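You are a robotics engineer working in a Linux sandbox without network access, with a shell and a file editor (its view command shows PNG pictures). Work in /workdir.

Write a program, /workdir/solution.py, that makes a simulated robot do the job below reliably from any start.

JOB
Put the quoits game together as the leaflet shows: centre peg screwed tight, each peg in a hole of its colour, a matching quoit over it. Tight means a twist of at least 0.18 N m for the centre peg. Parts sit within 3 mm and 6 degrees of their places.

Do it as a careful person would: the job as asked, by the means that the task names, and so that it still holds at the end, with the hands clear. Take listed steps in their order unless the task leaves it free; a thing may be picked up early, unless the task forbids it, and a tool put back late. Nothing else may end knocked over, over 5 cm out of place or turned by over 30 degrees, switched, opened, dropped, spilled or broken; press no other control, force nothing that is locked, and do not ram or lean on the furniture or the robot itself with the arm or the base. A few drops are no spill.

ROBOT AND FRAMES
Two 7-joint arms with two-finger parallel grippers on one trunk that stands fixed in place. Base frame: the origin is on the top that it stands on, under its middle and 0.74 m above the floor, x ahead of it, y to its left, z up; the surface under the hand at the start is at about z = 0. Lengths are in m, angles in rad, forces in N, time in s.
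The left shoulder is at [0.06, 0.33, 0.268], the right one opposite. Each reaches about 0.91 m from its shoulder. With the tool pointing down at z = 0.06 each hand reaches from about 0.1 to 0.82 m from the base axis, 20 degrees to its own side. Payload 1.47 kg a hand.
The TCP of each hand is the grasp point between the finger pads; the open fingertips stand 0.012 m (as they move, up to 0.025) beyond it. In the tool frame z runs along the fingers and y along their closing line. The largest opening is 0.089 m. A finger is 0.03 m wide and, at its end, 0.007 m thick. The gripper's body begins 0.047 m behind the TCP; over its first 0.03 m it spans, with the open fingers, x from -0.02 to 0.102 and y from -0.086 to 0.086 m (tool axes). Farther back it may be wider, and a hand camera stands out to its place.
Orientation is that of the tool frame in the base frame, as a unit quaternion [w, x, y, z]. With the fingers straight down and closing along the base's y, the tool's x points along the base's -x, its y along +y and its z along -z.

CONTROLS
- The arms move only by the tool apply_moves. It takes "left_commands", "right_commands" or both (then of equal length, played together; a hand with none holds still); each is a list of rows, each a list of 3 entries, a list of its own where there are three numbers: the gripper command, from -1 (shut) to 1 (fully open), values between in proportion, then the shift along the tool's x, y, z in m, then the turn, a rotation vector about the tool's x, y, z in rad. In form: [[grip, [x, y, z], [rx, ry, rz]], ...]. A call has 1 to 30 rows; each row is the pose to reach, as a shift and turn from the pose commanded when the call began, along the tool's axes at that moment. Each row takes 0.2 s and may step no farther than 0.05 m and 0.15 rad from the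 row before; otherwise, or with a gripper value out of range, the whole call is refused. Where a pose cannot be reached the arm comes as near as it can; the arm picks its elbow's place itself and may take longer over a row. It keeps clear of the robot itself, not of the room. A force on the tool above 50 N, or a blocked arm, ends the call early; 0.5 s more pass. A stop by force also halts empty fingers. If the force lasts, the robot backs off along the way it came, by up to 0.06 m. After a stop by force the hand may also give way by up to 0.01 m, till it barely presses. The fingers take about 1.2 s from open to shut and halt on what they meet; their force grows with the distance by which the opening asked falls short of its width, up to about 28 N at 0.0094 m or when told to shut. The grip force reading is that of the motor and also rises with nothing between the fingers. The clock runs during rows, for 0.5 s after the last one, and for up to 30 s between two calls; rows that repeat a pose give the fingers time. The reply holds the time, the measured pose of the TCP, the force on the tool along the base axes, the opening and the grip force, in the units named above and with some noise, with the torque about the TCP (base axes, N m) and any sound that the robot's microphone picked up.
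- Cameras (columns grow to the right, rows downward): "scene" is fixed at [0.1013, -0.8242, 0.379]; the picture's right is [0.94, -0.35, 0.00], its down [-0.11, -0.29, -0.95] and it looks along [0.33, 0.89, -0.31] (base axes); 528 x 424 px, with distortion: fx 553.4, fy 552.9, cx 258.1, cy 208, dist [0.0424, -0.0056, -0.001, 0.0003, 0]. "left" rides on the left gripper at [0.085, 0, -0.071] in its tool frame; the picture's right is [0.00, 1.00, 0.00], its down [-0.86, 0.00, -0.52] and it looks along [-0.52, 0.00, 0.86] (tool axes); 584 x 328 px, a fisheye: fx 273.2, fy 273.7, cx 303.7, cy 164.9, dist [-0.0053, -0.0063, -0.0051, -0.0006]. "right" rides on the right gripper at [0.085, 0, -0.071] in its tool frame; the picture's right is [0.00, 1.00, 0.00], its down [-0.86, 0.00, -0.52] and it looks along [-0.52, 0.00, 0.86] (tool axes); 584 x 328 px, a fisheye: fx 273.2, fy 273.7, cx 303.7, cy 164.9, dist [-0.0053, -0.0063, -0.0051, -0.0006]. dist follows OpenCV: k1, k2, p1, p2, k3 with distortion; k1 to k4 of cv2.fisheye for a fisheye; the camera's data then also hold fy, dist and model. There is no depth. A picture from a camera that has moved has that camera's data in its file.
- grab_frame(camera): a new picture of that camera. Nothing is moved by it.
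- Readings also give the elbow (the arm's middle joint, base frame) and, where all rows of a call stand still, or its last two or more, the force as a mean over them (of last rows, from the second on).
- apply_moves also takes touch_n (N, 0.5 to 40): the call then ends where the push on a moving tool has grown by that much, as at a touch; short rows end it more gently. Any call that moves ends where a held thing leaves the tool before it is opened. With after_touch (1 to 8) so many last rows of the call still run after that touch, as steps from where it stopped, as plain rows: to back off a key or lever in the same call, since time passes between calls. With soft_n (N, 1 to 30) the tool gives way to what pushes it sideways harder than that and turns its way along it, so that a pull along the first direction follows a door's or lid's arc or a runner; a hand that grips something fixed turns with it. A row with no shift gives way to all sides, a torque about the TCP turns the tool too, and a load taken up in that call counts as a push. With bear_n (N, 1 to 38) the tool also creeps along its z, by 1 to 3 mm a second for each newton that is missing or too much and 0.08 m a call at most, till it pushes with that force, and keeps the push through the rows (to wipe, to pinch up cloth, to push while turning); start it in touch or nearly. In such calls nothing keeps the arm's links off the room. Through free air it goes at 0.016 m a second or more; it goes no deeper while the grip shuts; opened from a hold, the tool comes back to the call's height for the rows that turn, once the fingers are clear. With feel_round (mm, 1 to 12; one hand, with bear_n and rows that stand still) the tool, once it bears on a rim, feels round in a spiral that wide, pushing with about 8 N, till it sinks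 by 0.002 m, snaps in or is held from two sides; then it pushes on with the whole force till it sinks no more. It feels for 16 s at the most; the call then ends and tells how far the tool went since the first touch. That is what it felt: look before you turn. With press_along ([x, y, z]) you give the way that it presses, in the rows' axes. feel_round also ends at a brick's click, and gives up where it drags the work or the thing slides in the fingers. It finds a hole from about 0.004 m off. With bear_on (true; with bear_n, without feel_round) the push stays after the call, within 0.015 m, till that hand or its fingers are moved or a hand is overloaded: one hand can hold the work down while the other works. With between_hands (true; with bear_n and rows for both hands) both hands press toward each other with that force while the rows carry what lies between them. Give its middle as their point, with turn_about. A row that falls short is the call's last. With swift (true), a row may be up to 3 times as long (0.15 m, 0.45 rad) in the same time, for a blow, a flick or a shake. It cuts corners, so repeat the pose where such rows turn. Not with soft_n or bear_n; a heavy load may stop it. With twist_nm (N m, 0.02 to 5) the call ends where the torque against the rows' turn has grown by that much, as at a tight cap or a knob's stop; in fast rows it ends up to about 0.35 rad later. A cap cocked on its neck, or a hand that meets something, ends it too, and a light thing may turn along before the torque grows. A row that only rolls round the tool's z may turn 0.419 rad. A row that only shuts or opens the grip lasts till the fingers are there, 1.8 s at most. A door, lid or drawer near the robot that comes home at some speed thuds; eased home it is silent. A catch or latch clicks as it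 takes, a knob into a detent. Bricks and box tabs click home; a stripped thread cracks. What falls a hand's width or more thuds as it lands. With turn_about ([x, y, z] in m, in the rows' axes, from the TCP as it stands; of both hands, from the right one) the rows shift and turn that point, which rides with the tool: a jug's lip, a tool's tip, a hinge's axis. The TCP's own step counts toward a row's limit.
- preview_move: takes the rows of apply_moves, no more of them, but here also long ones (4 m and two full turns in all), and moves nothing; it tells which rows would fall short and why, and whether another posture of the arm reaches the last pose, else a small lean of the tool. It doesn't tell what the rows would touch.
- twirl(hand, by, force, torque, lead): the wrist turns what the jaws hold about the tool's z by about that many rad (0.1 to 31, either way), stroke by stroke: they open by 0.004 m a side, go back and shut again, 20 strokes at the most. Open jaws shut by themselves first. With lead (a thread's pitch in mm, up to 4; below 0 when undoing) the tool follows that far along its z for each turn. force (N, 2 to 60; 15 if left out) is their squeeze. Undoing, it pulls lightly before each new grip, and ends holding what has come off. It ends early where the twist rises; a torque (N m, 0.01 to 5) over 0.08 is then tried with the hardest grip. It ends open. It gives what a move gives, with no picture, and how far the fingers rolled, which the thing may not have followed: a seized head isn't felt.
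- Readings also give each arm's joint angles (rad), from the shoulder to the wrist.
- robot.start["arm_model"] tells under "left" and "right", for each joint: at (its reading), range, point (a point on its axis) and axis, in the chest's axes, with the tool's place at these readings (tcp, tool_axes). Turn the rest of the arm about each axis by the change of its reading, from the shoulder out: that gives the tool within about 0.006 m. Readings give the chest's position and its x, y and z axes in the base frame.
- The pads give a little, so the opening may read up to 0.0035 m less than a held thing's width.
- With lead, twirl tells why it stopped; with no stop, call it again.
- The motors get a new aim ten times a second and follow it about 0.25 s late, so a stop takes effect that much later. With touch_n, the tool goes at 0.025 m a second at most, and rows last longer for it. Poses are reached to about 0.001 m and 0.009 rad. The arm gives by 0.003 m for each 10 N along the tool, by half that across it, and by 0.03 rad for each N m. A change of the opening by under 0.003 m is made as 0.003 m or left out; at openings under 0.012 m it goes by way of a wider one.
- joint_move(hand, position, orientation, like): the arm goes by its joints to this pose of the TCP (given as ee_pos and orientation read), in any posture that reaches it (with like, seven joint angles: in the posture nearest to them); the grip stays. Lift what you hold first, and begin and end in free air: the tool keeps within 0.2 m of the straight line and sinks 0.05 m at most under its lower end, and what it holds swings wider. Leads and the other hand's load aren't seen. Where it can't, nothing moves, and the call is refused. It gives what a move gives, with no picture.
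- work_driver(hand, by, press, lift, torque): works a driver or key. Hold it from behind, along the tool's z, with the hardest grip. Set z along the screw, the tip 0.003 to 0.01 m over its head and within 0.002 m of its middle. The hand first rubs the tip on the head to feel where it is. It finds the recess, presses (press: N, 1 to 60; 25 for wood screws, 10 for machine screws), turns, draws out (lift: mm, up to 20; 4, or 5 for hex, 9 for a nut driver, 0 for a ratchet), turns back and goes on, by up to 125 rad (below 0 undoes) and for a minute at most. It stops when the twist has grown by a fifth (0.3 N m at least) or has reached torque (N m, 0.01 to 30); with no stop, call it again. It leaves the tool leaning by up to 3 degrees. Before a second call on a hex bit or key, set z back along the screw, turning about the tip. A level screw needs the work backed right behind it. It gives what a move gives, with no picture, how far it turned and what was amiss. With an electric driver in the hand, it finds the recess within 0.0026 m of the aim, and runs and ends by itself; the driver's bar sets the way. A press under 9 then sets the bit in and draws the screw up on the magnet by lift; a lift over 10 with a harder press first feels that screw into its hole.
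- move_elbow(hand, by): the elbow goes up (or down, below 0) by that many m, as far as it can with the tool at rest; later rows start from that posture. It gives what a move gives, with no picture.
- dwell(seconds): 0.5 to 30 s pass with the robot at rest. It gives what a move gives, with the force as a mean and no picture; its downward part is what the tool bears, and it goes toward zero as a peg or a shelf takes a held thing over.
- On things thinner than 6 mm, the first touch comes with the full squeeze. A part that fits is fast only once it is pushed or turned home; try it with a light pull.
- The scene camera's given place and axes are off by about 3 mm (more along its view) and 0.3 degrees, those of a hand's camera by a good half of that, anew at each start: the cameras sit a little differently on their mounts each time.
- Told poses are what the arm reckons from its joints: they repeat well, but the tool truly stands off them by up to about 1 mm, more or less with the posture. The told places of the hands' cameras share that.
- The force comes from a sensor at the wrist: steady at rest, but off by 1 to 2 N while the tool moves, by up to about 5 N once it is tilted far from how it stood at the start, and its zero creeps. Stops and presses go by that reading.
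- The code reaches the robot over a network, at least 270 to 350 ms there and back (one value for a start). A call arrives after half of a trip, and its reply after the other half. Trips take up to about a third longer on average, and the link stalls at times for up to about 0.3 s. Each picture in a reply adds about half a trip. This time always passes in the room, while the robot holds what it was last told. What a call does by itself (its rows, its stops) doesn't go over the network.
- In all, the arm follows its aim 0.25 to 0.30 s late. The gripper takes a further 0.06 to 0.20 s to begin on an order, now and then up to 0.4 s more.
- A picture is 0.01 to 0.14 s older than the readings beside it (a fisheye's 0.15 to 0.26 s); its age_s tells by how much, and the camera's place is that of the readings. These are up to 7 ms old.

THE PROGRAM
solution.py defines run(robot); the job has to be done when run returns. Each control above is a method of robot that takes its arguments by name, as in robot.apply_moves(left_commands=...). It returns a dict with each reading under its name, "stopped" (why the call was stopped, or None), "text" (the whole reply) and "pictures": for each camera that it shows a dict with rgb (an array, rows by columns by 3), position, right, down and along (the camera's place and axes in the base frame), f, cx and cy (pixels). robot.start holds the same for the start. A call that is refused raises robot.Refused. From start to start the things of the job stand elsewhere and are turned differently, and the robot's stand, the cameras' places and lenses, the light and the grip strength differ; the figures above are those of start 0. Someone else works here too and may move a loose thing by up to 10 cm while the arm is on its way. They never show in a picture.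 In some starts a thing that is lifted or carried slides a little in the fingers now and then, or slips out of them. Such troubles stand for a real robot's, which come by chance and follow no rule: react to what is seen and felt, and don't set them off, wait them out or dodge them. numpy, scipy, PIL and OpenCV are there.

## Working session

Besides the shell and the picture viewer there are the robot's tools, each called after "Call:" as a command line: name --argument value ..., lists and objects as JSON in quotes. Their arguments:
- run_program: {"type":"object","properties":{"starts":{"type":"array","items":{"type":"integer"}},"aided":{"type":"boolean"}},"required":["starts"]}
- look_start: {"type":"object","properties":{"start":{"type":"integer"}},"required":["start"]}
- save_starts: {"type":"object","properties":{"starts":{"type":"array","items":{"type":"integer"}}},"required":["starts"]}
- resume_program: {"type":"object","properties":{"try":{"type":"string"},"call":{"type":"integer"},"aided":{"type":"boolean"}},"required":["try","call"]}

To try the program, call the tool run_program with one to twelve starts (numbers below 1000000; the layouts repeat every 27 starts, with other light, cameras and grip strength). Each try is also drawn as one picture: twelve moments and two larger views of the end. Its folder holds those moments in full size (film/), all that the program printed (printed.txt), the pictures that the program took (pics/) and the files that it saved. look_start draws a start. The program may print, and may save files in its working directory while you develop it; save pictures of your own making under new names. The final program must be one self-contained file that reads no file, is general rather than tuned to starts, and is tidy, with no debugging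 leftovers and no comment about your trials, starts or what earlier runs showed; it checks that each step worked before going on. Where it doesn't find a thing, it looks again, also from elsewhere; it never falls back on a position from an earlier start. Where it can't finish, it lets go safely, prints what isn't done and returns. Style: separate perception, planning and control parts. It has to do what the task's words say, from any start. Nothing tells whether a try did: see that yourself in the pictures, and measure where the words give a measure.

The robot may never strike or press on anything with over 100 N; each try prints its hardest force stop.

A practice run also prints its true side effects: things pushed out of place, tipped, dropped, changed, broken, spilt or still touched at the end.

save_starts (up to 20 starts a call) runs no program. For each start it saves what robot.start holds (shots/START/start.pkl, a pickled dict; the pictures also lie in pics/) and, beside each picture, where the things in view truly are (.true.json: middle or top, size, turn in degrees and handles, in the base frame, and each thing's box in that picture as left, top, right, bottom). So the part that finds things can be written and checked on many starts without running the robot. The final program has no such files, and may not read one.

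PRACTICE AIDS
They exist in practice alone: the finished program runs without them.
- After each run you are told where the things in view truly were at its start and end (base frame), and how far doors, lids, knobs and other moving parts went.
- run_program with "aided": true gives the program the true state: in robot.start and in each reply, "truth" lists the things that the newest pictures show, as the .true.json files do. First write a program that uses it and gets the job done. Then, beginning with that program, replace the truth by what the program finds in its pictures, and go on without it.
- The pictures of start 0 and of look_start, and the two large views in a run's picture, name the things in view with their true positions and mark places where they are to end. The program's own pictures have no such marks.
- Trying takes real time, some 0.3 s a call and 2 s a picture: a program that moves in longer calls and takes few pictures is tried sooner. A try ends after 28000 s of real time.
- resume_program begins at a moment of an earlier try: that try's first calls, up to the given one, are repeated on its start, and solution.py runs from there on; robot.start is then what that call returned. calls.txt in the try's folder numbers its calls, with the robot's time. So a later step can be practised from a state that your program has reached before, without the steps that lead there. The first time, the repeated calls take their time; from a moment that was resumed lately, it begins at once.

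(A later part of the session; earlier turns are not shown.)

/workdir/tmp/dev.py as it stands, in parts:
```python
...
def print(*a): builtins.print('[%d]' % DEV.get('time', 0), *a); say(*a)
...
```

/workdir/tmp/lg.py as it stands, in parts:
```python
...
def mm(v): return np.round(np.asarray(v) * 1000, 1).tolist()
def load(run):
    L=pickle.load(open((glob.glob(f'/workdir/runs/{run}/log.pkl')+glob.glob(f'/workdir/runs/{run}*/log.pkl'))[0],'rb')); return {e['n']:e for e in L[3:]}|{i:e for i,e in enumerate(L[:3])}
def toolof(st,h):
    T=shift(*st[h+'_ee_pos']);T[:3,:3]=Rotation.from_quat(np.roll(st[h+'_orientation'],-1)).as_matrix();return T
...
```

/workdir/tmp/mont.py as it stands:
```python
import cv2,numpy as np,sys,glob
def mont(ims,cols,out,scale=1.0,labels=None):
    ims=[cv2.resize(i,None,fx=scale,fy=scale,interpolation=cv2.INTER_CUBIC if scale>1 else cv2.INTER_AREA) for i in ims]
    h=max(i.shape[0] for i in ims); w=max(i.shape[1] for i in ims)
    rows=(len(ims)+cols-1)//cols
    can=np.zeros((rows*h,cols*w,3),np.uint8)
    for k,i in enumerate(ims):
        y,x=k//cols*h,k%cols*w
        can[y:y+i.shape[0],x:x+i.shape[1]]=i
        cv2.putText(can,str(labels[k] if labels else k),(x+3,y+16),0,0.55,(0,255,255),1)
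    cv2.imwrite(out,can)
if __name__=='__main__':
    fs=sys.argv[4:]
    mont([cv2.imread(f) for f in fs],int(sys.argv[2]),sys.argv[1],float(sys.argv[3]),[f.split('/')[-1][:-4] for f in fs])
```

```bash
cd /workdir; sed -n 142,272p runs/026_start102/diag.txt | cut -c1-170
```

```text
[ 521 p50 c248] TAKE red quoit right cost 3.1 at [ 0.501 -0.272  0.01 ] tilt 50 q [-0.4  0.7  0.4  1.5  0.3  1.7 -2.5]
[ 543 p51 c254]   track rq[-1.5,-1.0,0.0] bq[-0.0,-0.1,0.0] bq[-1.8,0.0,0.0] rq[0.2,0.1,0.0]
[ 555 p51 c258]   took True 0.0129 28.1
[ 555 p51 c258]  BRING [[0.308, -0.103], [0.299, 0.113]]
[ 561 p52 c262]   in hand 0.59 moved [1.5, 0.1, 0.0] [-0.5,-0.5,0.0]t1/0.2
[ 561 p52 c262]   track h[0.4,1.0,0.0]y0.4 bq[1.2,4.7,0.0]
[ 561 p52 c262]   seat True [1.3,0.1,-0.0]y0.5 [300.7, 113.0]
[ 563 p52 c263]   q [ 0.6  0.8  0.4  1.2  0.4  1.7 -2.3]
[ 568 p53 c265]   in hand 0.61 moved [-0.8, -0.0, 0.0] [-0.4,-0.4,-0.5]
[ 568 p53 c265]   seat True [0.3,0.2,0.0]y0.3 [300.0, 112.7]
[ 572 p53 c267]    touch True [0.7, 0.3, -0.2] F [0.1, 0.8, 0.3]
[ 572 p54 c268]   in hand 0.54 moved [0.3, 0.0, 0.0] [0.0,0.1,-1.0]t1/0.2
[ 572 p54 c268]   seat True [0.1,0.3,-0.0]y0.4 [300.7, 118.6]
[ 578 p54 c271]    touch True [0.2, 0.5, 0.1] F [-0.5, 0.1, -0.1]
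[ 578 p55 c272]   in hand 0.53 moved [-0.6, -0.0, 0.0] [-0.7,0.1,-1.0]t1/0.2
[ 578 p55 c272]   seat True [-0.5,0.5,-0.0]y0.4 [300.3, 118.7]
[ 578 p55 c272]   let go at [300.3, 119.1, 20.0] F [-0.5, 0.1, -0.1]
[ 582 p56 c275]   seat True [0.2,-0.5,0.0]y0.6 [300.6, 118.1]
[ 582 p56 c275]   seated red quoit 0.59 off [1.1, 0.5] lean 0.0 [0.7,-0.3,0.0]
[ 582 p56 c275] TAKE blue quoit right cost 3.0 at [ 0.413 -0.134  0.01 ] tilt 50 q [-0.2  0.4  0.4  1.9  0.6  1.4 -2.4]
[ 594 p57 c278]   track lb[-1.0,0.6,-0.0]y0.2 ub[-1.0,-0.4,0.0]y-0.2 bq[-1.2,-0.3,0.0] bq[-0.5,0.7,0.0]
[ 607 p57 c282]   took True 0.0135 27.6
[ 607 p57 c282]  BRING [[0.416, 0.021], [0.2, 0.003]]
[ 610 p58 c285]   in hand 0.44 moved [0.2, -0.3, 0.0] [-0.0,0.3,-1.1]t2/0.1
[ 610 p58 c285]   track h[2.2,0.9,-0.0]y-2.1 lb[-1.1,0.5,0.0]y0.5 bq[-0.9,-0.9,0.0]
[ 610 p58 c285]   seat True [-0.1,0.1,0.0]y-0.4 [416.6, 20.7]
[ 613 p58 c286]   q [ 0.1  0.4  0.4  1.9  0.8  1.1 -2.2]
[ 618 p59 c288]   in hand 0.58 moved [-0.2, 0.3, 0.0] [-0.1,0.8,-0.8]t2/0.1
[ 618 p59 c288]   seat True [-0.7,0.0,-0.0]y-0.3 [415.6, 20.8]
[ 622 p59 c290]    touch True [-0.4, 0.1, 0.0] F [-0.1, -0.3, 0.6]
[ 622 p60 c291]   in hand 0.59 moved [0.3, -0.5, 0.0] [0.4,0.5,-1.0]t2/0.2
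[ 622 p60 c291]   seat True [-0.6,0.0,0.0]y-0.3 [415.6, 20.8]
[ 622 p60 c291]   let go at [415.4, 20.5, 20.0] F [-0.1, -0.3, 0.6]
[ 627 p61 c294]   seat True [-1.0,0.1,0.0]y-0.3 [415.6, 20.9]
[ 627 p61 c294]   seated blue quoit 0.78 off [-0.3, -1.1] lean 0.0 [-0.7,-0.2,0.0]
[ 627 p61 c294] TAKE red quoit right cost 3.2 at [ 0.343 -0.403  0.01 ] tilt 50 q [-1.   0.1  0.4  2.3  0.6  1.4 -2.6]
[ 637 p62 c297]   track bq[-0.5,-0.5,0.0] rq[-0.9,-0.2,0.0]
[ 648 p62 c301]   took True 0.0135 27.5
[ 648 p62 c301]  BRING [[0.316, -0.096]]
[ 652 p63 c304]   in hand 0.52 moved [-0.9, 0.4, 0.0] [-0.2,0.5,-1.1]t1/0.2
[ 652 p63 c304]   track ub[-1.0,-0.3,0.0]y-0.3 bq[-0.9,-0.4,0.0]
[ 652 p63 c304]   seat True [-1.4,1.3,0.0]y0.3 [315.7, -95.4]
[ 654 p63 c305]   q [ 0.   0.3  0.4  2.1  0.5  1.5 -2.5]
[ 659 p64 c307]   in hand 0.56 moved [0.1, -0.0, 0.0] [-0.7,0.8,-1.2]t1/0.1
[ 659 p64 c307]   seat True [-0.6,0.8,0.0]y0.3 [316.6, -95.5]
[ 663 p64 c309]    touch True [0.5, 0.6, 0.0] F [-0.4, -0.3, 0.3]
[ 663 p65 c310]   in hand 0.47 moved [0.2, -0.1, 0.0] [-0.7,0.0,-1.0]t1/0.1
[ 663 p65 c310]   seat True [-0.3,0.7,-0.0]y0.3 [316.7, -95.6]
[ 663 p65 c310]   let go at [317.3, -95.0, 20.0] F [-0.4, -0.3, 0.3]
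[ 668 p66 c313]   seat True [-0.8,-0.8,0.0]y0.3 [316.3, -97.5]
[ 668 p66 c313]   seated red quoit 0.70 off [1.1, 1.3] lean 0.0 [-0.6,-0.2,0.0]
[ 668 p66 c313] TAKE blue quoit left cost 3.3 at [ 0.192 -0.192  0.01 ] tilt 50 q [ 1.   0.8  0.   1.3  0.6  1.7 -2.5]
[ 688 p67 c321]   track bq[0.9,-0.5,0.0]
[ 700 p67 c325]   took True 0.0145 27.8
[ 700 p67 c325]  BRING [[0.201, 0.001]]
[ 706 p67 c327]    REFUSED joint_move it found no way there; nothing moved
[ 712 p68 c331]   in hand 0.49 moved [-0.9, -1.1, 0.0] [0.6,-0.3,-0.7]t1/0.1
[ 712 p68 c331]   track lb[-0.9,-0.4,0.0]y0.4
[ 712 p68 c331]   seat True [-0.2,-1.7,0.0]y0.1 [201.2, 0.7]
[ 714 p68 c332]   q [ 1.8  0.3 -0.4  2.  -0.5  1.5  2.5]
[ 719 p69 c334]   in hand 0.56 moved [-0.2, -0.2, 0.0] [-0.1,-0.4,-1.2]t1/0.1
[ 719 p69 c334]   seat True [-0.8,-1.4,0.0]y-0.4 [200.9, 1.9]
[ 724 p69 c337]    touch True [-0.3, 0.3, -0.2] F [0.1, 0.5, 0.9]
[ 724 p70 c338]   in hand 0.49 moved [-0.0, -0.0, 0.0] [-0.4,-0.9,-1.0]t1/0.0
[ 724 p70 c338]   seat True [-0.6,-1.5,0.0]y-0.3 [201.1, 1.7]
[ 724 p70 c338]   let go at [200.6, 2.1, 20.0] F [0.1, 0.5, 0.9]
[ 729 p71 c341]   seat True [-0.9,-0.9,0.0]y-0.3 [200.5, 2.3]
[ 729 p71 c341]   seated blue quoit 0.67 off [-0.2, -0.8] lean 0.0 [0.3,-1.5,0.0]
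[ 729 p71 c341] VERIFY 8
[ 729 p71 c341]  LOOK AT [0.2  0.   0.02]
[ 732 p72 c343]   track lb[-1.0,-0.3,0.0]y0.5
[ 732 p72 c343]   seat True [-1.0,-0.0,0.0]y0.5 [299.6, 118.6]
[ 732 p72 c343]   seated red peg 0.78 off [0.1, -0.1] lean 0.2 [-1.1,0.5,-0.0]
[ 732 p72 c343]   seat True [-1.2,-0.8,0.0]y-0.2 [200.2, 2.1]
[ 732 p72 c343]   seated blue peg 0.00 off [0.0, 0.0] lean 0.0 [-46.8,57.1,36.0]t101/0.0
[ 732 p72 c343]   seat True [-1.2,-0.8,0.0]y-0.2 [200.2, 2.1]
[ 732 p72 c343]   seated blue quoit 0.76 off [-0.4, 0.5] lean 0.0 [-0.2,-0.5,0.0]
[ 732 p72 c343]  LOOK AT [0.42 0.02 0.02]
[ 735 p73 c345]   track h[5.2,-0.5,-0.0]y0.9 lb[-0.9,0.8,0.0]y0.3 ub[-0.9,-0.2,0.0]y-0.3
[ 735 p73 c345]   seat True [-0.9,0.4,0.0]y0.3 [316.2, -96.3]
[ 735 p73 c345]   seated red peg 0.00 off [0.0, 0.0] lean 0.0 [-87.8,-28.3,44.0]t90/0.0
[ 735 p73 c345]   seat True [-1.0,-0.2,0.0]y-0.3 [415.7, 20.6]
[ 735 p73 c345]   seated blue peg 0.00 off [0.0, 0.0] lean 0.0 [-0.3,0.6,0.0]
[ 735 p73 c345]   seat True [-1.0,-0.2,0.0]y-0.3 [415.6, 20.6]
[ 735 p73 c345]   seated blue quoit 0.84 off [-1.4, -0.8] lean 0.0 [-1.7,-0.2,0.0]
[ 735 p73 c345]  LOOK AT [0.3  0.12 0.02]
[ 747 p73 c349]    JM off [-0.35 -0.    0.34  0.    0.   -0.   -0.  ] [-0.43 -0.    0.02  1.63 -0.02  0.99  0.03]
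[ 752 p74 c352]   track lb[0.2,0.7,0.0]y0.3 ub[0.2,-0.3,0.0]y-0.6
[ 752 p74 c352]   seat True [0.7,-0.4,0.0]y-0.6 [417.4, 19.9]
[ 752 p74 c352]   seated blue peg 0.83 off [-0.2, -0.2] lean 0.5 [0.9,-0.5,-0.0]
[ 752 p74 c352]   seat True [-0.0,0.6,0.0]y0.3 [300.9, 119.3]
[ 752 p74 c352]   seated red quoit 0.72 off [0.2, -1.1] lean 0.0 [0.1,-0.8,0.0]
[ 752 p74 c352]  LOOK AT [ 0.32 -0.1   0.02]
[ 765 p75 c357]   track 
[ 765 p75 c357]   seat True [-0.3,0.4,0.0]y0.3 [316.8, -96.3]
[ 765 p75 c357]   seated red peg 0.00 off [0.0, 0.0] lean 0.0 [-87.2,-28.3,44.0]t90/0.0
[ 765 p75 c357]   seat True [-0.2,0.4,0.0]y0.2 [316.8, -96.3]
[ 765 p75 c357]   seated red quoit 0.76 off [0.6, 1.4] lean 0.0 [-0.6,1.1,0.0]
[ 765 p75 c357]  LOOK AT [0.2  0.   0.01]
[ 768 p76 c359]   track lb[0.1,0.7,-0.0]y0.4 ub[0.1,-0.3,-0.0]y-0.3
[ 768 p76 c359]   seat True [0.5,0.3,0.0]y0.4 [317.7, -96.4]
[ 768 p76 c359]   seated red peg 0.00 off [0.0, 0.0] lean 0.0 [-86.3,-28.4,44.0]t90/0.0
[ 768 p76 c359]   seat True [0.3,-0.2,-0.0]y-0.3 [201.7, 2.9]
[ 768 p76 c359]   seated blue peg 0.00 off [0.0, 0.0] lean 0.0 [-45.3,57.9,36.0]t101/0.0
[ 768 p76 c359]  LOOK AT [0.2 0.  0. ]
[ 781 p77 c364]   track lb[0.1,0.3,0.0]y0.3 ub[0.1,-0.7,0.0]y-0.2
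[ 781 p77 c364]   seat True [0.1,-0.4,0.0]y0.3 [317.3, -97.1]
[ 781 p77 c364]   seated red peg 0.00 off [-0.0, -0.0] lean 1.2 [-87.8,-29.3,44.0]t90/1.2
[ 781 p77 c364]   seat True [-0.4,-0.8,0.0]y-0.2 [200.9, 2.3]
[ 781 p77 c364]   seated blue peg 0.00 off [0.0, 0.0] lean 0.0 [-46.1,57.3,36.0]t101/0.0
[ 781 p77 c364]  LOOK AT [0.2  0.   0.01]
[ 793 p78 c369]   track lb[-0.6,0.9,-0.0]y0.3 ub[-0.6,-0.1,0.0]y-0.3
[ 793 p78 c369]   seat True [-0.5,0.5,0.0]y0.3 [316.6, -96.2]
[ 793 p78 c369]   seated red peg 0.00 off [-0.0, -0.0] lean 2.2 [-88.7,-29.5,44.0]t90/2.2
[ 793 p78 c369]   seat True [-0.8,0.2,-0.0]y-0.3 [200.6, 3.4]
[ 793 p78 c369]   seated blue peg 0.48 off [0.1, -0.0] lean 3.1 [-43.7,58.0,35.9]t101/3.1
[ 793 p78 c369]  LOOK AT [ 0.32 -0.1   0.01]
[ 796 p79 c371]   track ub[-0.4,-0.5,0.0]y-0.1
[ 796 p79 c371]   seat True [-0.7,0.4,0.0]y0.3 [316.5, -96.3]
[ 796 p79 c371]   seated red peg 0.00 off [0.0, 0.0] lean 0.0 [-87.5,-28.3,44.0]t90/0.0
[ 796 p79 c371]  LOOK AT [ 0.32 -0.1   0.01]
[ 798 p80 c373]   track lb[-0.4,0.4,0.0]y0.3
[ 798 p80 c373]   seat True [-0.5,0.4,0.0]y0.4 [316.8, -96.3]
[ 798 p80 c373]   seated red peg 0.00 off [0.0, 0.0] lean 0.0 [-87.2,-28.3,44.0]t90/0.0
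[ 798 p80 c373]  LOOK AT [ 0.32 -0.1   0.01]
[ 801 p81 c375]   track 
[ 801 p81 c375]   seat True [-0.8,1.2,0.0]y0.2 [316.1, -95.5]
[ 801 p81 c375]   seated red peg 0.00 off [0.0, 0.0] lean 0.0 [-87.9,-27.5,44.0]t90/0.0
[ 801 p81 c375] Trouble: not seen in place: red peg
[ 805 p82 c377]  LOOK AT [ 0.32 -0.1   0.  ]
[ 808 p83 c379]   stock 2 missing []
```

```bash
cd /workdir/tmp; python3 lg.py 026_start102 52,53,54,56 2 800; cat > r2.py <<'E'
from c6 import *
import sys
L=load(sys.argv[1])
for n in map(int,sys.argv[2:]):
    print(n,L[n]['camera'],'tool',mm(toolof(L[n]['st'],L[n]['camera'])[:3,3]),'gap',L[n]['st'][L[n]['camera']+'_finger_gap'])
    for t in L[n]['truth']: print('    ',t['name'],t['centre'],t['yaw'],t['tilt'])
E
python3 r2.py 026_start102 53 54
```

```text
53 right tool [306.2, 148.4, 62.6] gap 0.0125
     lower bar [0.304, 0.005, 0.016] -88.0 0
     upper bar [0.304, 0.005, 0.01] 3.0 0
     blue peg [0.197, 0.0, 0.053] 168.0 0
     blue quoit [0.413, -0.134, 0.007] 6.0 0
     red peg [0.309, -0.103, 0.053] -177.0 0
     red peg [0.3, 0.113, 0.053] -148.0 0
     red quoit [0.3, 0.114, 0.04] -74.0 0
     blue peg [0.412, 0.01, 0.053] -119.0 0
     blue quoit [0.193, -0.192, 0.007] -138.0 0
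     centre peg [0.304, 0.005, 0.079] -73.0 0
     peg holder [0.358, 0.328, 0.011] -101.0 0
     leaflet [0.624, 0.081, 0.133] -90.0 0
54 right tool [307.1, 148.1, 49.5] gap 0.0125
     lower bar [0.309, 0.011, 0.016] -86.0 0
     upper bar [0.309, 0.012, 0.01] 5.0 0
     blue peg [0.192, -0.043, 0.032] 173.0 86
     blue quoit [0.413, -0.134, 0.007] 6.0 0
     red peg [0.404, -0.068, 0.009] 135.0 90
     red peg [0.301, 0.119, 0.053] -101.0 1
     red quoit [0.301, 0.113, 0.028] -74.0 1
     blue peg [0.417, 0.021, 0.053] -71.0 0
     blue quoit [0.193, -0.192, 0.007] -138.0 0
     centre peg [0.309, 0.012, 0.079] -71.0 0
     peg holder [0.358, 0.328, 0.011] -101.0 0
     leaflet [0.624, 0.081, 0.133] -90.0 0
```

View /workdir/tmp/a.jpg

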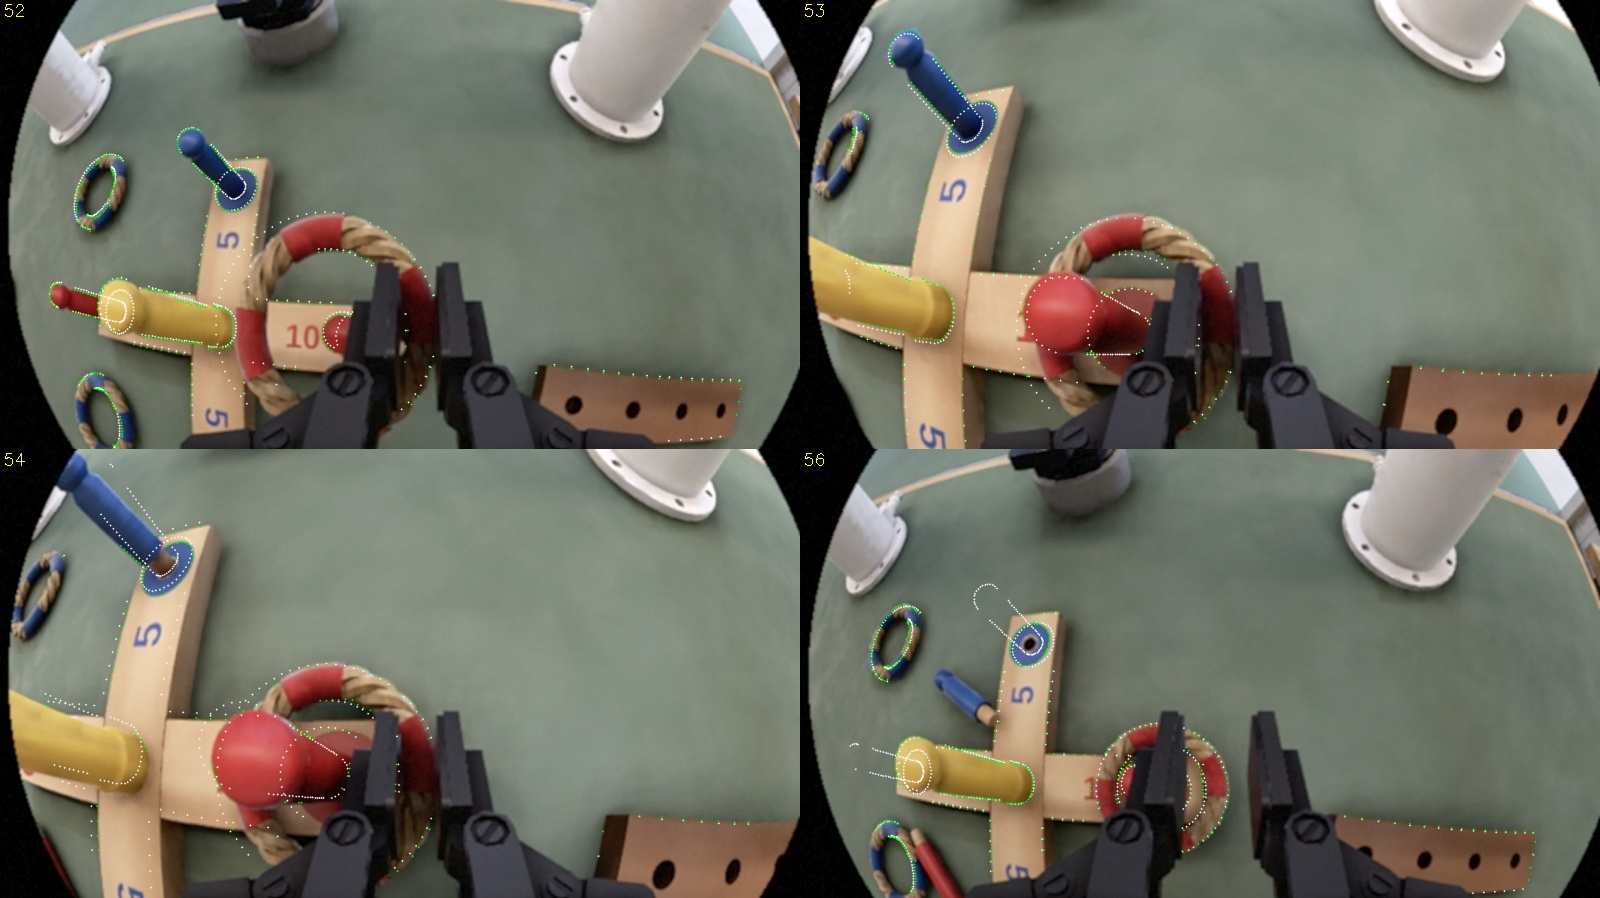

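```bash
cd /workdir/tmp; cat > r3.py <<'E'
import pickle,glob,re,numpy as np
for f in sorted(glob.glob('/workdir/runs/0[12]*/log.pkl')):
    run=f.split('/')[-2]
    try: L=pickle.load(open(f,'rb'))[3:]
    except Exception: continue
    last={}; out=[]
    for e in L:
        T=e['truth']; held=[(p[1]+' '+p[0]) for p in e['parts'] if p[3]]
        nb=sum(p[4] for p in e['parts'])
        if nb<3: continue
        ch=[]
        for t in T:
            if t['name'] in('red peg','blue peg') and abs(t['centre'][2]-.053)<.0011 and t['tilt']<3 or t['name'] in ('lower bar',):
                key=[k for k in last if k[0]==t['name'] and np.hypot(*(np.array(last[k]['centre'][:2])-t['centre'][:2]))<.02]
                if key:
                    o=last[key[0]]; d=(t['yaw']-o['yaw']+180)%360-180; m=1000*np.hypot(*(np.array(o['centre'][:2])-t['centre'][:2]))
                    if (abs(d)>3 or m>2.5) and o.get('built',0)>=3 and not (o['held'] and 'peg' in o['held'][0] and o['near']): ch.append('%s %+d deg %.0fmm (since %d)'%(t['name'],d,m,o['n']))
                    del last[key[0]]
                tool=np.array(e['st'][e['camera']+'_ee_pos'])
                last[(t['name'],tuple(t['centre']))]=dict(t,n=e['n'],built=nb,held=held,near=np.hypot(*(tool[:2]-t['centre'][:2]))<.03)
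        if ch: out.append(f"   p{e['n']} built {nb} held {held} "+'; '.join(ch))
    if out: print(run); print('\n'.join(out[:8]))
E
python3 r3.py | cut -c1-230 | head -120
```

```text
Traceback (most recent call last):
  File "/workdir/tmp/r3.py", line 8, in <module>
    T=e['truth']; held=[(p[1]+' '+p[0]) for p in e['parts'] if p[3]]
      ~^^^^^^^^^
TypeError: tuple indices must be integers or slices, not str
```

```bash
cd /workdir/tmp; sed -i "s/^    last={}; out=\[\]/    if not L or not isinstance(L[0],dict) or 'parts' not in L[0]: continue\n    last={}; out=[]/" r3.py; python3 r3.py | cut -c1-230 | head -120
```

```text
012_start21
   p54 built 3 held [] lower bar -1 deg 4mm (since 53)
   p55 built 3 held [] lower bar -1 deg 3mm (since 54)
   p56 built 3 held [] lower bar +4 deg 1mm (since 55)
   p57 built 3 held [] lower bar +0 deg 3mm (since 56)
013_start16
   p78 built 6 held [] blue peg +1 deg 3mm (since 77); red peg -5 deg 0mm (since 77)
013_start21
   p30 built 3 held [] lower bar +8 deg 2mm (since 29)
014_start16
   p74 built 10 held ['red quoit'] lower bar +2 deg 12mm (since 73); blue peg +33 deg 10mm (since 73)
014_start21
   p27 built 3 held [] lower bar -1 deg 4mm (since 26)
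   p30 built 3 held [] lower bar -1 deg 3mm (since 29)
014_start9
   p30 built 3 held [] lower bar +1 deg 3mm (since 29)
016_start27
   p28 built 3 held [] lower bar -1 deg 4mm (since 27)
   p29 built 3 held [] lower bar -1 deg 3mm (since 28)
   p31 built 3 held [] lower bar -1 deg 5mm (since 30)
   p32 built 3 held [] lower bar +5 deg 3mm (since 31)
016_start30
   p26 built 3 held [] lower bar +0 deg 3mm (since 25)
   p27 built 3 held [] lower bar -1 deg 3mm (since 26)
   p28 built 3 held [] lower bar -1 deg 4mm (since 27)
   p29 built 3 held [] lower bar +0 deg 3mm (since 28)
016_start32
   p27 built 3 held [] lower bar +0 deg 3mm (since 26)
   p29 built 3 held [] lower bar -1 deg 3mm (since 28)
   p31 built 3 held [] lower bar -1 deg 3mm (since 30)
016_start35
   p29 built 3 held [] lower bar -2 deg 4mm (since 28)
   p30 built 3 held [] lower bar -1 deg 3mm (since 29)
   p32 built 3 held [] lower bar +8 deg 1mm (since 31)
016_start37
   p28 built 3 held [] lower bar -1 deg 3mm (since 27)
   p30 built 3 held [] lower bar -2 deg 3mm (since 29)
   p33 built 3 held [] lower bar +8 deg 2mm (since 32)
   p56 built 7 held ['red quoit'] red peg +108 deg 16mm (since 54)
   p71 built 8 held ['blue quoit'] lower bar -3 deg 8mm (since 70); red peg -16 deg 3mm (since 70)
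016_start38
   p34 built 3 held [] lower bar +6 deg 1mm (since 33)
016_start40
   p57 built 3 held [] lower bar -1 deg 4mm (since 56)
   p58 built 3 held [] lower bar -2 deg 3mm (since 57)
   p59 built 3 held [] lower bar -1 deg 4mm (since 58)
   p60 built 3 held [] lower bar -1 deg 3mm (since 59)
   p61 built 3 held [] lower bar -2 deg 5mm (since 60)
016_start41
   p27 built 3 held [] lower bar -1 deg 4mm (since 26)
   p28 built 3 held [] lower bar -3 deg 4mm (since 27)
   p29 built 3 held [] lower bar +0 deg 4mm (since 28)
   p30 built 3 held [] lower bar -1 deg 3mm (since 29)
   p32 built 3 held [] lower bar +2 deg 4mm (since 31)
016_start43
   p28 built 3 held [] lower bar -2 deg 4mm (since 27)
   p32 built 3 held [] lower bar -2 deg 3mm (since 31)
   p33 built 3 held [] lower bar +6 deg 2mm (since 32)
018_start29
   p27 built 3 held [] lower bar -1 deg 3mm (since 26)
   p30 built 3 held [] lower bar -1 deg 3mm (since 29)
   p31 built 3 held [] lower bar +6 deg 1mm (since 30)
   p35 built 3 held [] lower bar +4 deg 1mm (since 34)
018_start34
   p26 built 3 held [] lower bar -1 deg 3mm (since 25)
018_start36
   p33 built 3 held [] lower bar +8 deg 1mm (since 32)
018_start39
   p33 built 3 held [] lower bar +4 deg 1mm (since 32)
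   p58 built 8 held ['red quoit'] red peg +6 deg 1mm (since 57)
018_start45
   p30 built 3 held [] lower bar +4 deg 1mm (since 29)
018_start48
   p34 built 3 held [] lower bar +7 deg 1mm (since 33)
018_start49
   p28 built 3 held [] lower bar -1 deg 3mm (since 27)
   p32 built 3 held [] lower bar +6 deg 2mm (since 31)
018_start50
   p33 built 3 held [] lower bar +7 deg 1mm (since 32)
019_start33
   p26 built 3 held [] lower bar +0 deg 3mm (since 25)
   p32 built 3 held [] lower bar +5 deg 2mm (since 31)
019_start44
   p30 built 3 held [] lower bar +0 deg 3mm (since 29)
   p32 built 3 held [] lower bar -1 deg 3mm (since 31)
   p33 built 3 held [] lower bar +0 deg 3mm (since 32)
   p34 built 3 held [] lower bar -1 deg 3mm (since 33)
   p35 built 3 held [] lower bar -4 deg 4mm (since 34)
019_start51
   p25 built 3 held [] lower bar -1 deg 3mm (since 24)
   p26 built 3 held [] lower bar -3 deg 4mm (since 25)
   p28 built 3 held [] lower bar -2 deg 3mm (since 27)
   p30 built 3 held [] lower bar +11 deg 2mm (since 29)
019_start52
   p33 built 3 held [] lower bar +1 deg 3mm (since 32)
019_start55
   p114 built 3 held [] lower bar -1 deg 4mm (since 113)
019_start58
   p36 built 3 held [] lower bar +9 deg 1mm (since 35)
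019_start64
   p31 built 3 held [] lower bar -1 deg 3mm (since 30)
   p32 built 3 held [] lower bar -2 deg 3mm (since 31)
   p33 built 3 held [] lower bar -1 deg 3mm (since 32)
   p34 built 3 held [] lower bar +9 deg 3mm (since 33)
019_start67
   p31 built 3 held [] lower bar -1 deg 3mm (since 30)
   p33 built 3 held [] lower bar -1 deg 3mm (since 32)
   p35 built 3 held [] lower bar +0 deg 3mm (since 34)
   p36 built 3 held [] lower bar +6 deg 3mm (since 35)
   p38 built 3 held [] lower bar +7 deg 0mm (since 37)
022_start100
   p27 built 3 held [] lower bar -1 deg 3mm (since 26)
   p30 built 3 held [] lower bar +4 deg 2mm (since 29)
022_start84
   p36 built 3 held [] lower bar +12 deg 1mm (since 35)
022_start86
   p30 built 3 held [] lower bar -3 deg 4mm (since 29)
   p31 built 3 held [] lower bar +0 deg 3mm (since 30)
   p33 built 3 held [] lower bar +6 deg 2mm (since 32)
022_start89
```

```bash
cd /workdir/tmp; sed -i "s/if nb<3: continue/if nb<4: continue/; s/abs(d)>3 or m>2.5/abs(d)>2 or m>2.1/" r3.py; python3 r3.py | cut -c1-260 | head -90
```

```text
013_start16
   p68 built 5 held ['red peg'] blue peg +0 deg 2mm (since 67)
   p69 built 5 held ['red peg'] lower bar +0 deg 2mm (since 68)
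   p78 built 6 held [] blue peg +1 deg 3mm (since 77); red peg -5 deg 0mm (since 77)
014_start16
   p74 built 10 held ['red quoit'] lower bar +2 deg 12mm (since 73); blue peg +33 deg 10mm (since 73)
   p75 built 10 held ['red quoit'] blue peg -3 deg 0mm (since 74)
016_start35
   p94 built 10 held ['red quoit'] red peg +0 deg 2mm (since 93)
016_start37
   p55 built 7 held ['red quoit'] lower bar +3 deg 2mm (since 54)
   p56 built 7 held ['red quoit'] red peg +108 deg 16mm (since 54)
   p71 built 8 held ['blue quoit'] lower bar -3 deg 8mm (since 70); red peg -16 deg 3mm (since 70)
018_start39
   p58 built 8 held ['red quoit'] red peg +6 deg 1mm (since 57)
019_start64
   p55 built 8 held [] red peg +3 deg 1mm (since 54)
022_start90
   p66 built 11 held [] red peg -3 deg 0mm (since 65)
022_start99
   p57 built 7 held ['red quoit'] lower bar -7 deg 8mm (since 56); red peg +8 deg 17mm (since 56); blue peg -39 deg 9mm (since 56)
   p58 built 7 held ['red quoit'] lower bar -2 deg 2mm (since 57)
026_start102
   p54 built 7 held ['red quoit'] lower bar +2 deg 8mm (since 53); red peg +47 deg 6mm (since 53); blue peg +48 deg 12mm (since 53)
   p94 built 11 held [] red peg -154 deg 11mm (since 53)
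```

```bash
cd /workdir/runs; show(){ f=$(ls $1/diag.txt $1/printed.txt 2>/dev/null | head -1); echo "== $1"; grep -E " p($2)[ \]]" $f | cut -c1-170; }; show 014_start16 "72|73|74|75"; show 016_start37 "53|54|55|56|69|70|71"; show 018_start39 "56|57|58"; show 022_start99 "55|56|57|58"
```

```text
== 014_start16
== 016_start37
== 018_start39
== 022_start99
```

```bash
cd /workdir/runs; show(){ f=$(ls $1/diag.txt $1/printed.txt 2>/dev/null | head -1); echo "== $1"; grep -P " p($2)\b" $f | cut -c1-170; }; show 014_start16 "72|73|74|75"; show 016_start37 "53|54|55|56|69|70|71"; show 018_start39 "56|57|58"; show 022_start99 "55|56|57|58"
```

```text
== 014_start16
[ 756  900 p72 c361]   in hand 0.46 moved [-0.2, -0.7, 0.0] [0.1,1.7,-1.0]t1/0.2
[ 756  900 p72 c361]   track ub[116.4,-135.2,0.0]y-66.2 h[-1.5,0.8,0.0]y0.5 lb[116.4,-135.2,0.0]y-67.9
[ 759  908 p72 c362]    SOUND {'heard': 'thud, thud'}
[ 759  910 p73 c363]   in hand 0.52 moved [-0.5, -0.1, 0.0] [0.8,0.5,-1.8]t2/0.1
[ 759  910 p73 c363]   track 
[ 759  910 p73 c363]   seat False [-20.6,-63.2,0.0]y-64.9 [457.1, 94.4]
[ 759  913 p73 c363] PUT BACK
[ 759  913 p73 c363]  BRING [[0.55, 0.225]]
[ 763  919 p73 c364]    SOUND {'heard': 'thud'}
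[ 763  920 p74 c365]   in hand 0.55 moved [0.0, 0.3, 0.0] [0.4,1.3,-1.1]t1/0.2
[ 763  920 p74 c365]   track 
[ 765  922 p74 c366]   q [ 0.8  0.7 -0.4  1.6 -0.5  1.4  2.2]
[ 775  939 p75 c369]   track 
[ 775  939 p75 c369] PUT BACK
[ 775  939 p75 c369]  BRING [[0.55, 0.275]]
== 016_start37
[ 582 p53 c287]   in hand 0.48 moved [-0.5, 2.3, 0.0] [0.7,0.7,1.3]t3/0.2
[ 582 p53 c287]   track bq[4.0,3.5,0.0]
[ 582 p53 c287]   seat True [-0.1,-1.3,0.0]y0.2 [329.1, -18.7]
[ 584 p53 c288]   q [ 1.4  0.5 -0.4  1.7 -0.4  1.6  2.5]
[ 589 p54 c290]   in hand 0.68 moved [-0.0, 0.1, 0.0] [0.1,0.5,0.4]t3/0.3
[ 589 p54 c290]   seat True [1.2,-1.2,-0.0]y0.4 [329.9, -18.3]
[ 593 p54 c292]    touch True [0.1, 0.4, 2.0] F [1.5, -0.7, 0.0]
[ 593 p55 c293]   in hand 0.65 moved [0.3, -1.3, 0.0] [-0.1,-1.4,-2.0]t2/0.3
[ 593 p55 c293]   seat False [1.2,-3.2,-0.0]y-2.6 [329.9, -18.3]
[ 593 p55 c293]   track 
[ 597 p55 c295]    touch True [-0.3, -0.2, -0.7] F [1.3, 0.1, 0.3]
[ 597 p56 c296]   in hand 0.35 moved [0.2, -0.9, 0.0] [0.9,-2.3,-1.0]t2/0.2
[ 597 p56 c296]   seat False [-34.8,67.8,-0.0]y-32.6 [329.9, -18.3]
[ 597 p56 c296]   track 
[ 597 p56 c296] Trouble: the lower bar is not seen under the red quoit
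[ 604 p56 c297] PUT BACK
[ 604 p56 c297]  BRING [[0.35, 0.15]]
[ 763 p69 c366]   track ub[2.3,-0.7,0.0]y1.1 bq[1.3,0.3,-0.0]
[ 774 p69 c370]   took True 0.0128 28.0
[ 774 p69 c370]  BRING [[0.342, -0.185], [0.184, -0.038]]
[ 779 p70 c374]   in hand 0.64 moved [-0.0, 0.8, 0.0] [-0.0,-0.9,-0.8]t2/0.2
[ 779 p70 c374]   track lb[1.0,-0.2,-0.0]y0.5 bq[-1.1,-0.6,0.0]
[ 779 p70 c374]   seat True [2.2,-0.3,0.0]y0.4 [185.0, -36.8]
[ 781 p70 c375]   q [ 2.   0.5 -0.8  1.9 -0.   1.7  2.6]
[ 786 p70 c376]    SOUND {'heard': 'thud'}
[ 786 p71 c377]   in hand 0.54 moved [0.0, -1.2, 0.0] [0.2,-0.7,-2.2]t2/0.4
[ 786 p71 c377]   seat True [3.3,-2.6,0.0]y0.5 [186.2, -28.5]
[ 792 p71 c380]    touch True [0.1, 0.2, -0.3] F [1.5, 0.4, 0.2]
== 018_start39
[ 602 p56 c284]   in hand 0.50 moved [-1.1, -0.1, 0.0] [-2.1,-0.4,-0.7]t2/0.2
[ 602 p56 c284]   track bq[-0.6,3.9,0.0]
[ 602 p56 c284]   seat True [-2.5,1.7,0.0]y0.3 [235.9, 100.6]
[ 605 p56 c285]   q [ 0.9  0.6  0.1  1.5  0.6  1.7 -2.5]
[ 610 p57 c287]   in hand 0.64 moved [-0.7, -0.1, 0.0] [-2.6,0.4,-0.3]t1/0.3
[ 610 p57 c287]   seat True [-2.8,0.6,0.0]y0.2 [235.7, 99.2]
[ 616 p57 c291]    touch True [-0.1, 0.3, -0.3] F [0.4, 0.2, -0.1]
[ 616 p58 c292]   in hand 0.55 moved [0.3, 0.0, 0.0] [-3.1,-0.4,-1.0]t3/0.3
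[ 616 p58 c292]   seat True [-2.3,0.7,0.0]y0.3 [236.2, 99.3]
[ 616 p58 c292]   let go at [236.0, 99.6, 20.0] F [0.4, 0.2, -0.1]
== 022_start99
[ 542 p55 c260]   in hand 0.60 moved [-0.0, 0.0, 0.0] [-0.3,0.2,1.7]t3/0.3
[ 542 p55 c260]   track h[2.3,-3.6,0.0]y-2.6 ub[0.3,0.7,0.0]y-0.3 rq[0.2,1.0,0.0] bq[2.4,3.9,0.0]
[ 542 p55 c260]   seat True [0.1,0.1,-0.0]y-0.3 [400.2, 191.3]
[ 545 p55 c261]   q [ 1.3  0.8 -0.   1.3 -0.7  1.6  2.2]
[ 550 p56 c263]   in hand 0.59 moved [0.0, -0.0, 0.0] [0.3,0.2,-0.0]t3/0.5
[ 550 p56 c263]   seat True [0.4,0.1,0.0]y-0.4 [400.8, 191.5]
[ 554 p56 c265]    touch True [-0.6, 1.1, 0.7] F [-0.9, 0.1, -1.2]
[ 554 p57 c266]   in hand 0.58 moved [0.3, -0.3, 0.0] [0.7,-0.7,-1.0]t2/0.4
[ 554 p57 c266]   seat True [2.8,-1.1,0.0]y0.7 [397.5, 194.2]
[ 556 p57 c267]    SOUND {'heard': 'thud'}
[ 558 p57 c268]    touch True [0.1, -0.1, 0.1] F [-0.9, -0.1, -0.7]
[ 558 p58 c269]   in hand 0.55 moved [-0.3, 0.3, 0.0] [0.3,0.4,-1.0]t2/0.3
[ 558 p58 c269]   seat True [-0.4,-0.6,0.0]y0.4 [391.4, 199.9]
[ 566 p58 c273]    touch True [-0.4, 0.3, 0.1] F [-1.1, 0.5, -0.7]
```

```bash
cd /workdir/runs; for d in 014* 016* 018* 019* 022* 026*; do f=$(ls $d/diag.txt $d/printed.txt 2>/dev/null | head -1); echo -n "$d:$(grep -oP 'twist \K[0-9.]+$' $f | head -n -0 | uniq | tr '\n' ',') "; done; echo; show(){ f=$(ls $1/diag.txt $1/printed.txt 2>/dev/null | head -1); echo "== $1"; grep -P "$2" $f | cut -c1-170; }; for r in 014_start16 016_start37 022_start99 026_start102 026_start103; do show $r "roll|twist" | tail -9; done; show 014_start16 " p(68|69|70|71)\b"
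```

```text
014_start16:0.26, 014_start2:0.34, 014_start21:0.32, 014_start9:0.29, 016_start27:0.24, 016_start28: 016_start30:0.27, 016_start31:0.27, 016_start32:0.23, 016_start35:0.29, 016_start37:0.21,0.32, 016_start38:0.30, 016_start40:0.26, 016_start41:0.26, 016_start42:0.28, 016_start43:0.22, 018_start29:0.15,0.16,0.29, 018_start33: 018_start34:0.32, 018_start36:0.30,0.3, 018_start39:0.27, 018_start44: 018_start45:0.26, 018_start46:0.27, 018_start47: 018_start48:0.27, 018_start49:0.28, 018_start50:0.29, 019_start33:0.27, 019_start34:0.31, 019_start44:0.27, 019_start47:0.25, 019_start51:0.30,0.3, 019_start52:0.29, 019_start53:0.28, 019_start54:0.28, 019_start55:0.29, 019_start58:0.28, 019_start64:0.33, 019_start67:0.18,0.27, 022_start100:0.36, 022_start83:0.23, 022_start84:0.17,0.28, 022_start86:0.26, 022_start89:0.29, 022_start90:0.25, 022_start92:0.41, 022_start93:0.33, 022_start95:0.29, 022_start96:0.31, 022_start97:0.28, 022_start99:0.30, 026_start101: 026_start102:0.31, 026_start103:0.29, 026_start104:0.28, 026_start105:0.26, 026_start106:0.33, 026_start107:0.38, 026_start108:0.34, 026_start109:0.37, 026_start112:0.29, 026_start114:0.27, 026_start115:0.23, 
[ 397  459 p38 c187]    roll 0.04  [352.5, 122.5, 97.1] F [-0.2, -1.5, 5.1] M [-0.07, 0.08, 0.27] 0.0248
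[ 399  462 p38 c188]    roll 0.04  [352.6, 122.4, 97.0] F [-1.0, -0.9, 7.4] M [-0.1, 0.19, 0.24] 0.0248
[ 400  464 p38 c189]    roll 0.04  [352.6, 122.2, 96.7] F [-1.1, -1.2, 7.7] M [-0.06, 0.23, 0.25] 0.0248
[ 402  467 p38 c190]    roll 0.04  [352.9, 122.1, 96.7] F [-1.4, -1.3, 7.6] M [-0.06, 0.2, 0.22] 0.0248
[ 403  469 p38 c191]    roll 0.04  [352.9, 122.0, 96.4] F [-1.5, -1.3, 7.5] M [-0.04, 0.17, 0.2] 0.0248
[ 405  472 p38 c192]    roll 0.04  [352.9, 121.9, 96.2] F [-1.6, -1.1, 7.5] M [-0.07, 0.17, 0.15] 0.0248
[ 406  475 p38 c193]    roll 0.04  [352.6, 121.6, 95.7] F [-1.5, -1.1, 7.5] M [-0.03, 0.16, 0.14] 0.0248
[ 408  478 p38 c194]    roll 0.04  [352.6, 121.5, 95.4] F [-1.3, -0.7, 7.6] M [-0.11, 0.23, 0.12] 0.0248
[ 408  478 p38 c194]   twist 0.26
[ 344 p33 c169]    roll 0.04  [224.8, -46.7, 95.5] F [-2.9, 0.2, 8.0] M [-0.01, 0.1, 0.22] 0.0244
[ 346 p33 c170]    roll 0.04  [225.0, -46.8, 95.3] F [-2.1, 0.2, 7.4] M [-0.09, 0.11, 0.24] 0.0244
[ 346 p33 c170]   twist 0.21
[ 356 p34 c177]    roll 4.40 stop [223.8, -42.9, 96.8] F [-1.2, 0.1, 0.4] M [-0.02, 0.0, 0.04] 0.0244
[ 366 p35 c184]    roll 0.04  [223.7, -41.0, 96.5] F [-2.5, 2.6, 8.8] M [-0.03, 0.15, 0.09] 0.0248
[ 367 p35 c185]    roll 0.04  [223.9, -41.4, 96.4] F [-2.5, 2.2, 8.6] M [0.0, 0.06, 0.14] 0.0248
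[ 369 p35 c186]    roll 0.04  [224.0, -41.4, 96.3] F [-0.8, 2.1, 8.1] M [-0.04, 0.05, 0.2] 0.0244
[ 370 p35 c187]    roll 0.04  [224.1, -41.6, 96.1] F [-0.9, 2.0, 7.9] M [-0.11, 0.07, 0.26] 0.0244
[ 370 p35 c187]   twist 0.32
[ 256 p31 c122]    roll 4.40  [501.1, 224.4, 96.4] F [-4.9, 0.6, 9.3] M [0.05, 0.08, 0.04] 0.0246
[ 271 p32 c129]    roll 4.40  [501.5, 224.2, 96.8] F [-2.3, 0.7, 8.0] M [0.05, 0.1, 0.03] 0.025
[ 286 p33 c136]    roll 4.40  [502.5, 224.5, 96.6] F [-3.6, 0.3, 10.3] M [0.08, 0.14, 0.03] 0.025
[ 302 p34 c143]    roll 4.40  [502.2, 223.9, 96.0] F [-5.0, 0.8, 9.1] M [0.07, 0.09, 0.04] 0.025
[ 315 p35 c150]    roll 4.40 stop [502.6, 223.9, 96.5] F [-0.8, -1.0, 0.3] M [0.03, -0.02, -0.07] 0.025
[ 326 p36 c157]    roll 0.04  [501.8, 223.9, 97.7] F [-4.4, 0.5, 8.2] M [0.08, 0.15, 0.15] 0.025
[ 327 p36 c158]    roll 0.04  [502.8, 223.8, 97.7] F [-2.9, 0.5, 7.4] M [-0.09, 0.08, 0.18] 0.0246
[ 329 p36 c159]    roll 0.04  [503.0, 223.8, 97.6] F [-2.2, -0.1, 7.7] M [0.1, 0.08, 0.24] 0.0246
[ 329 p36 c159]   twist 0.30
== 026_start102
[ 236 p24 c100]    roll 4.40  [301.5, 18.3, 95.9] F [0.2, 3.3, 8.7] M [0.03, 0.09, 0.03] 0.0248
[ 251 p25 c107]    roll 4.40  [302.9, 16.6, 95.9] F [1.6, 2.8, 9.4] M [0.19, -0.1, 0.03] 0.0248
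[ 265 p26 c114]    roll 4.40  [304.0, 14.8, 95.7] F [-0.5, 3.2, 8.2] M [0.02, 0.05, 0.03] 0.0248
[ 281 p27 c121]    roll 4.40  [306.6, 12.0, 96.5] F [2.5, 1.6, 8.3] M [-0.09, 0.02, 0.02] 0.0244
[ 295 p28 c128]    roll 4.40  [307.3, 10.6, 95.7] F [1.1, 2.0, 9.4] M [0.15, 0.06, 0.03] 0.0248
[ 310 p29 c135]    roll 4.40 stop [306.5, 7.9, 95.7] F [-1.5, 0.5, 1.5] M [-0.07, 0.11, -0.02] 0.0248
[ 320 p30 c142]    roll 0.04  [305.3, 5.6, 97.7] F [-3.4, 3.8, 10.1] M [0.01, 0.02, 0.25] 0.0248
[ 320 p30 c142]   twist 0.31
[ 340 p31 c150]    roll 4.40 stop [206.1, 699.3, 95.9] F [-0.1, -0.6, 0.6] M [-0.07, -0.08, -0.09] 0.0246
[ 349 p32 c157]    roll 0.04  [203.5, 697.2, 96.9] F [-1.5, -3.7, 9.8] M [-0.09, 0.07, 0.09] 0.025
[ 351 p32 c158]    roll 0.04  [203.5, 697.4, 96.8] F [-0.2, -0.3, 6.2] M [0.02, 0.06, 0.1] 0.025
[ 352 p32 c159]    roll 0.04  [203.6, 697.4, 96.6] F [-0.5, -1.0, 8.3] M [-0.03, -0.02, 0.11] 0.025
[ 354 p32 c160]    roll 0.04  [203.6, 697.5, 96.4] F [-0.4, -1.3, 8.6] M [0.01, 0.03, 0.17] 0.0246
[ 355 p32 c161]    roll 0.04  [203.8, 697.6, 96.3] F [-0.4, -1.0, 8.3] M [0.0, 0.02, 0.11] 0.025
[ 357 p32 c162]    roll 0.04  [203.8, 697.8, 96.1] F [-0.5, -1.3, 8.7] M [-0.05, 0.07, 0.24] 0.025
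[ 357 p32 c162]   twist 0.29
[ 766 p76 c363] JUDGE 0.0 1.4 1.0 1.0 twist 0.29
== 014_start16
[ 719  855 p68 c343]   in hand 0.38 moved [1.0, 1.0, 0.0] [0.7,0.7,0.7]t1/0.3
[ 719  855 p68 c343]   seat True [-0.6,0.4,0.0]y0.3 [380.4, 226.6]
[ 726  864 p68 c347]    touch True [-0.2, 0.2, 0.4] F [0.1, 1.4, 1.1]
[ 726  866 p69 c348]   in hand 0.44 moved [-0.2, -0.2, 0.0] [-0.0,-0.3,-0.0]
[ 726  866 p69 c348]   seat True [0.0,0.4,0.0]y0.6 [380.5, 226.8]
[ 726  866 p69 c348]   let go at [380.0, 226.8, 20.0] F [0.1, 1.4, 1.1]
[ 730  873 p70 c351]   seat True [0.5,1.3,0.0]y0.2 [381.7, 227.5]
[ 730  873 p70 c351]   seated blue quoit 0.68 off [-1.2, -0.8] lean 0.0 [0.4,-0.4,0.0]
[ 730  874 p70 c351] TAKE red quoit left cost 3.9 at [0.288 0.536 0.01 ] tilt 50 q [ 0.   0.2 -0.4  2.3 -0.6  1.4  2.6]
[ 741  883 p71 c355]   track rq[0.5,0.3,0.0]
[ 753  894 p71 c359]   took True 0.0143 24.2
[ 753  894 p71 c359]  BRING [[0.249, 0.153]]
```

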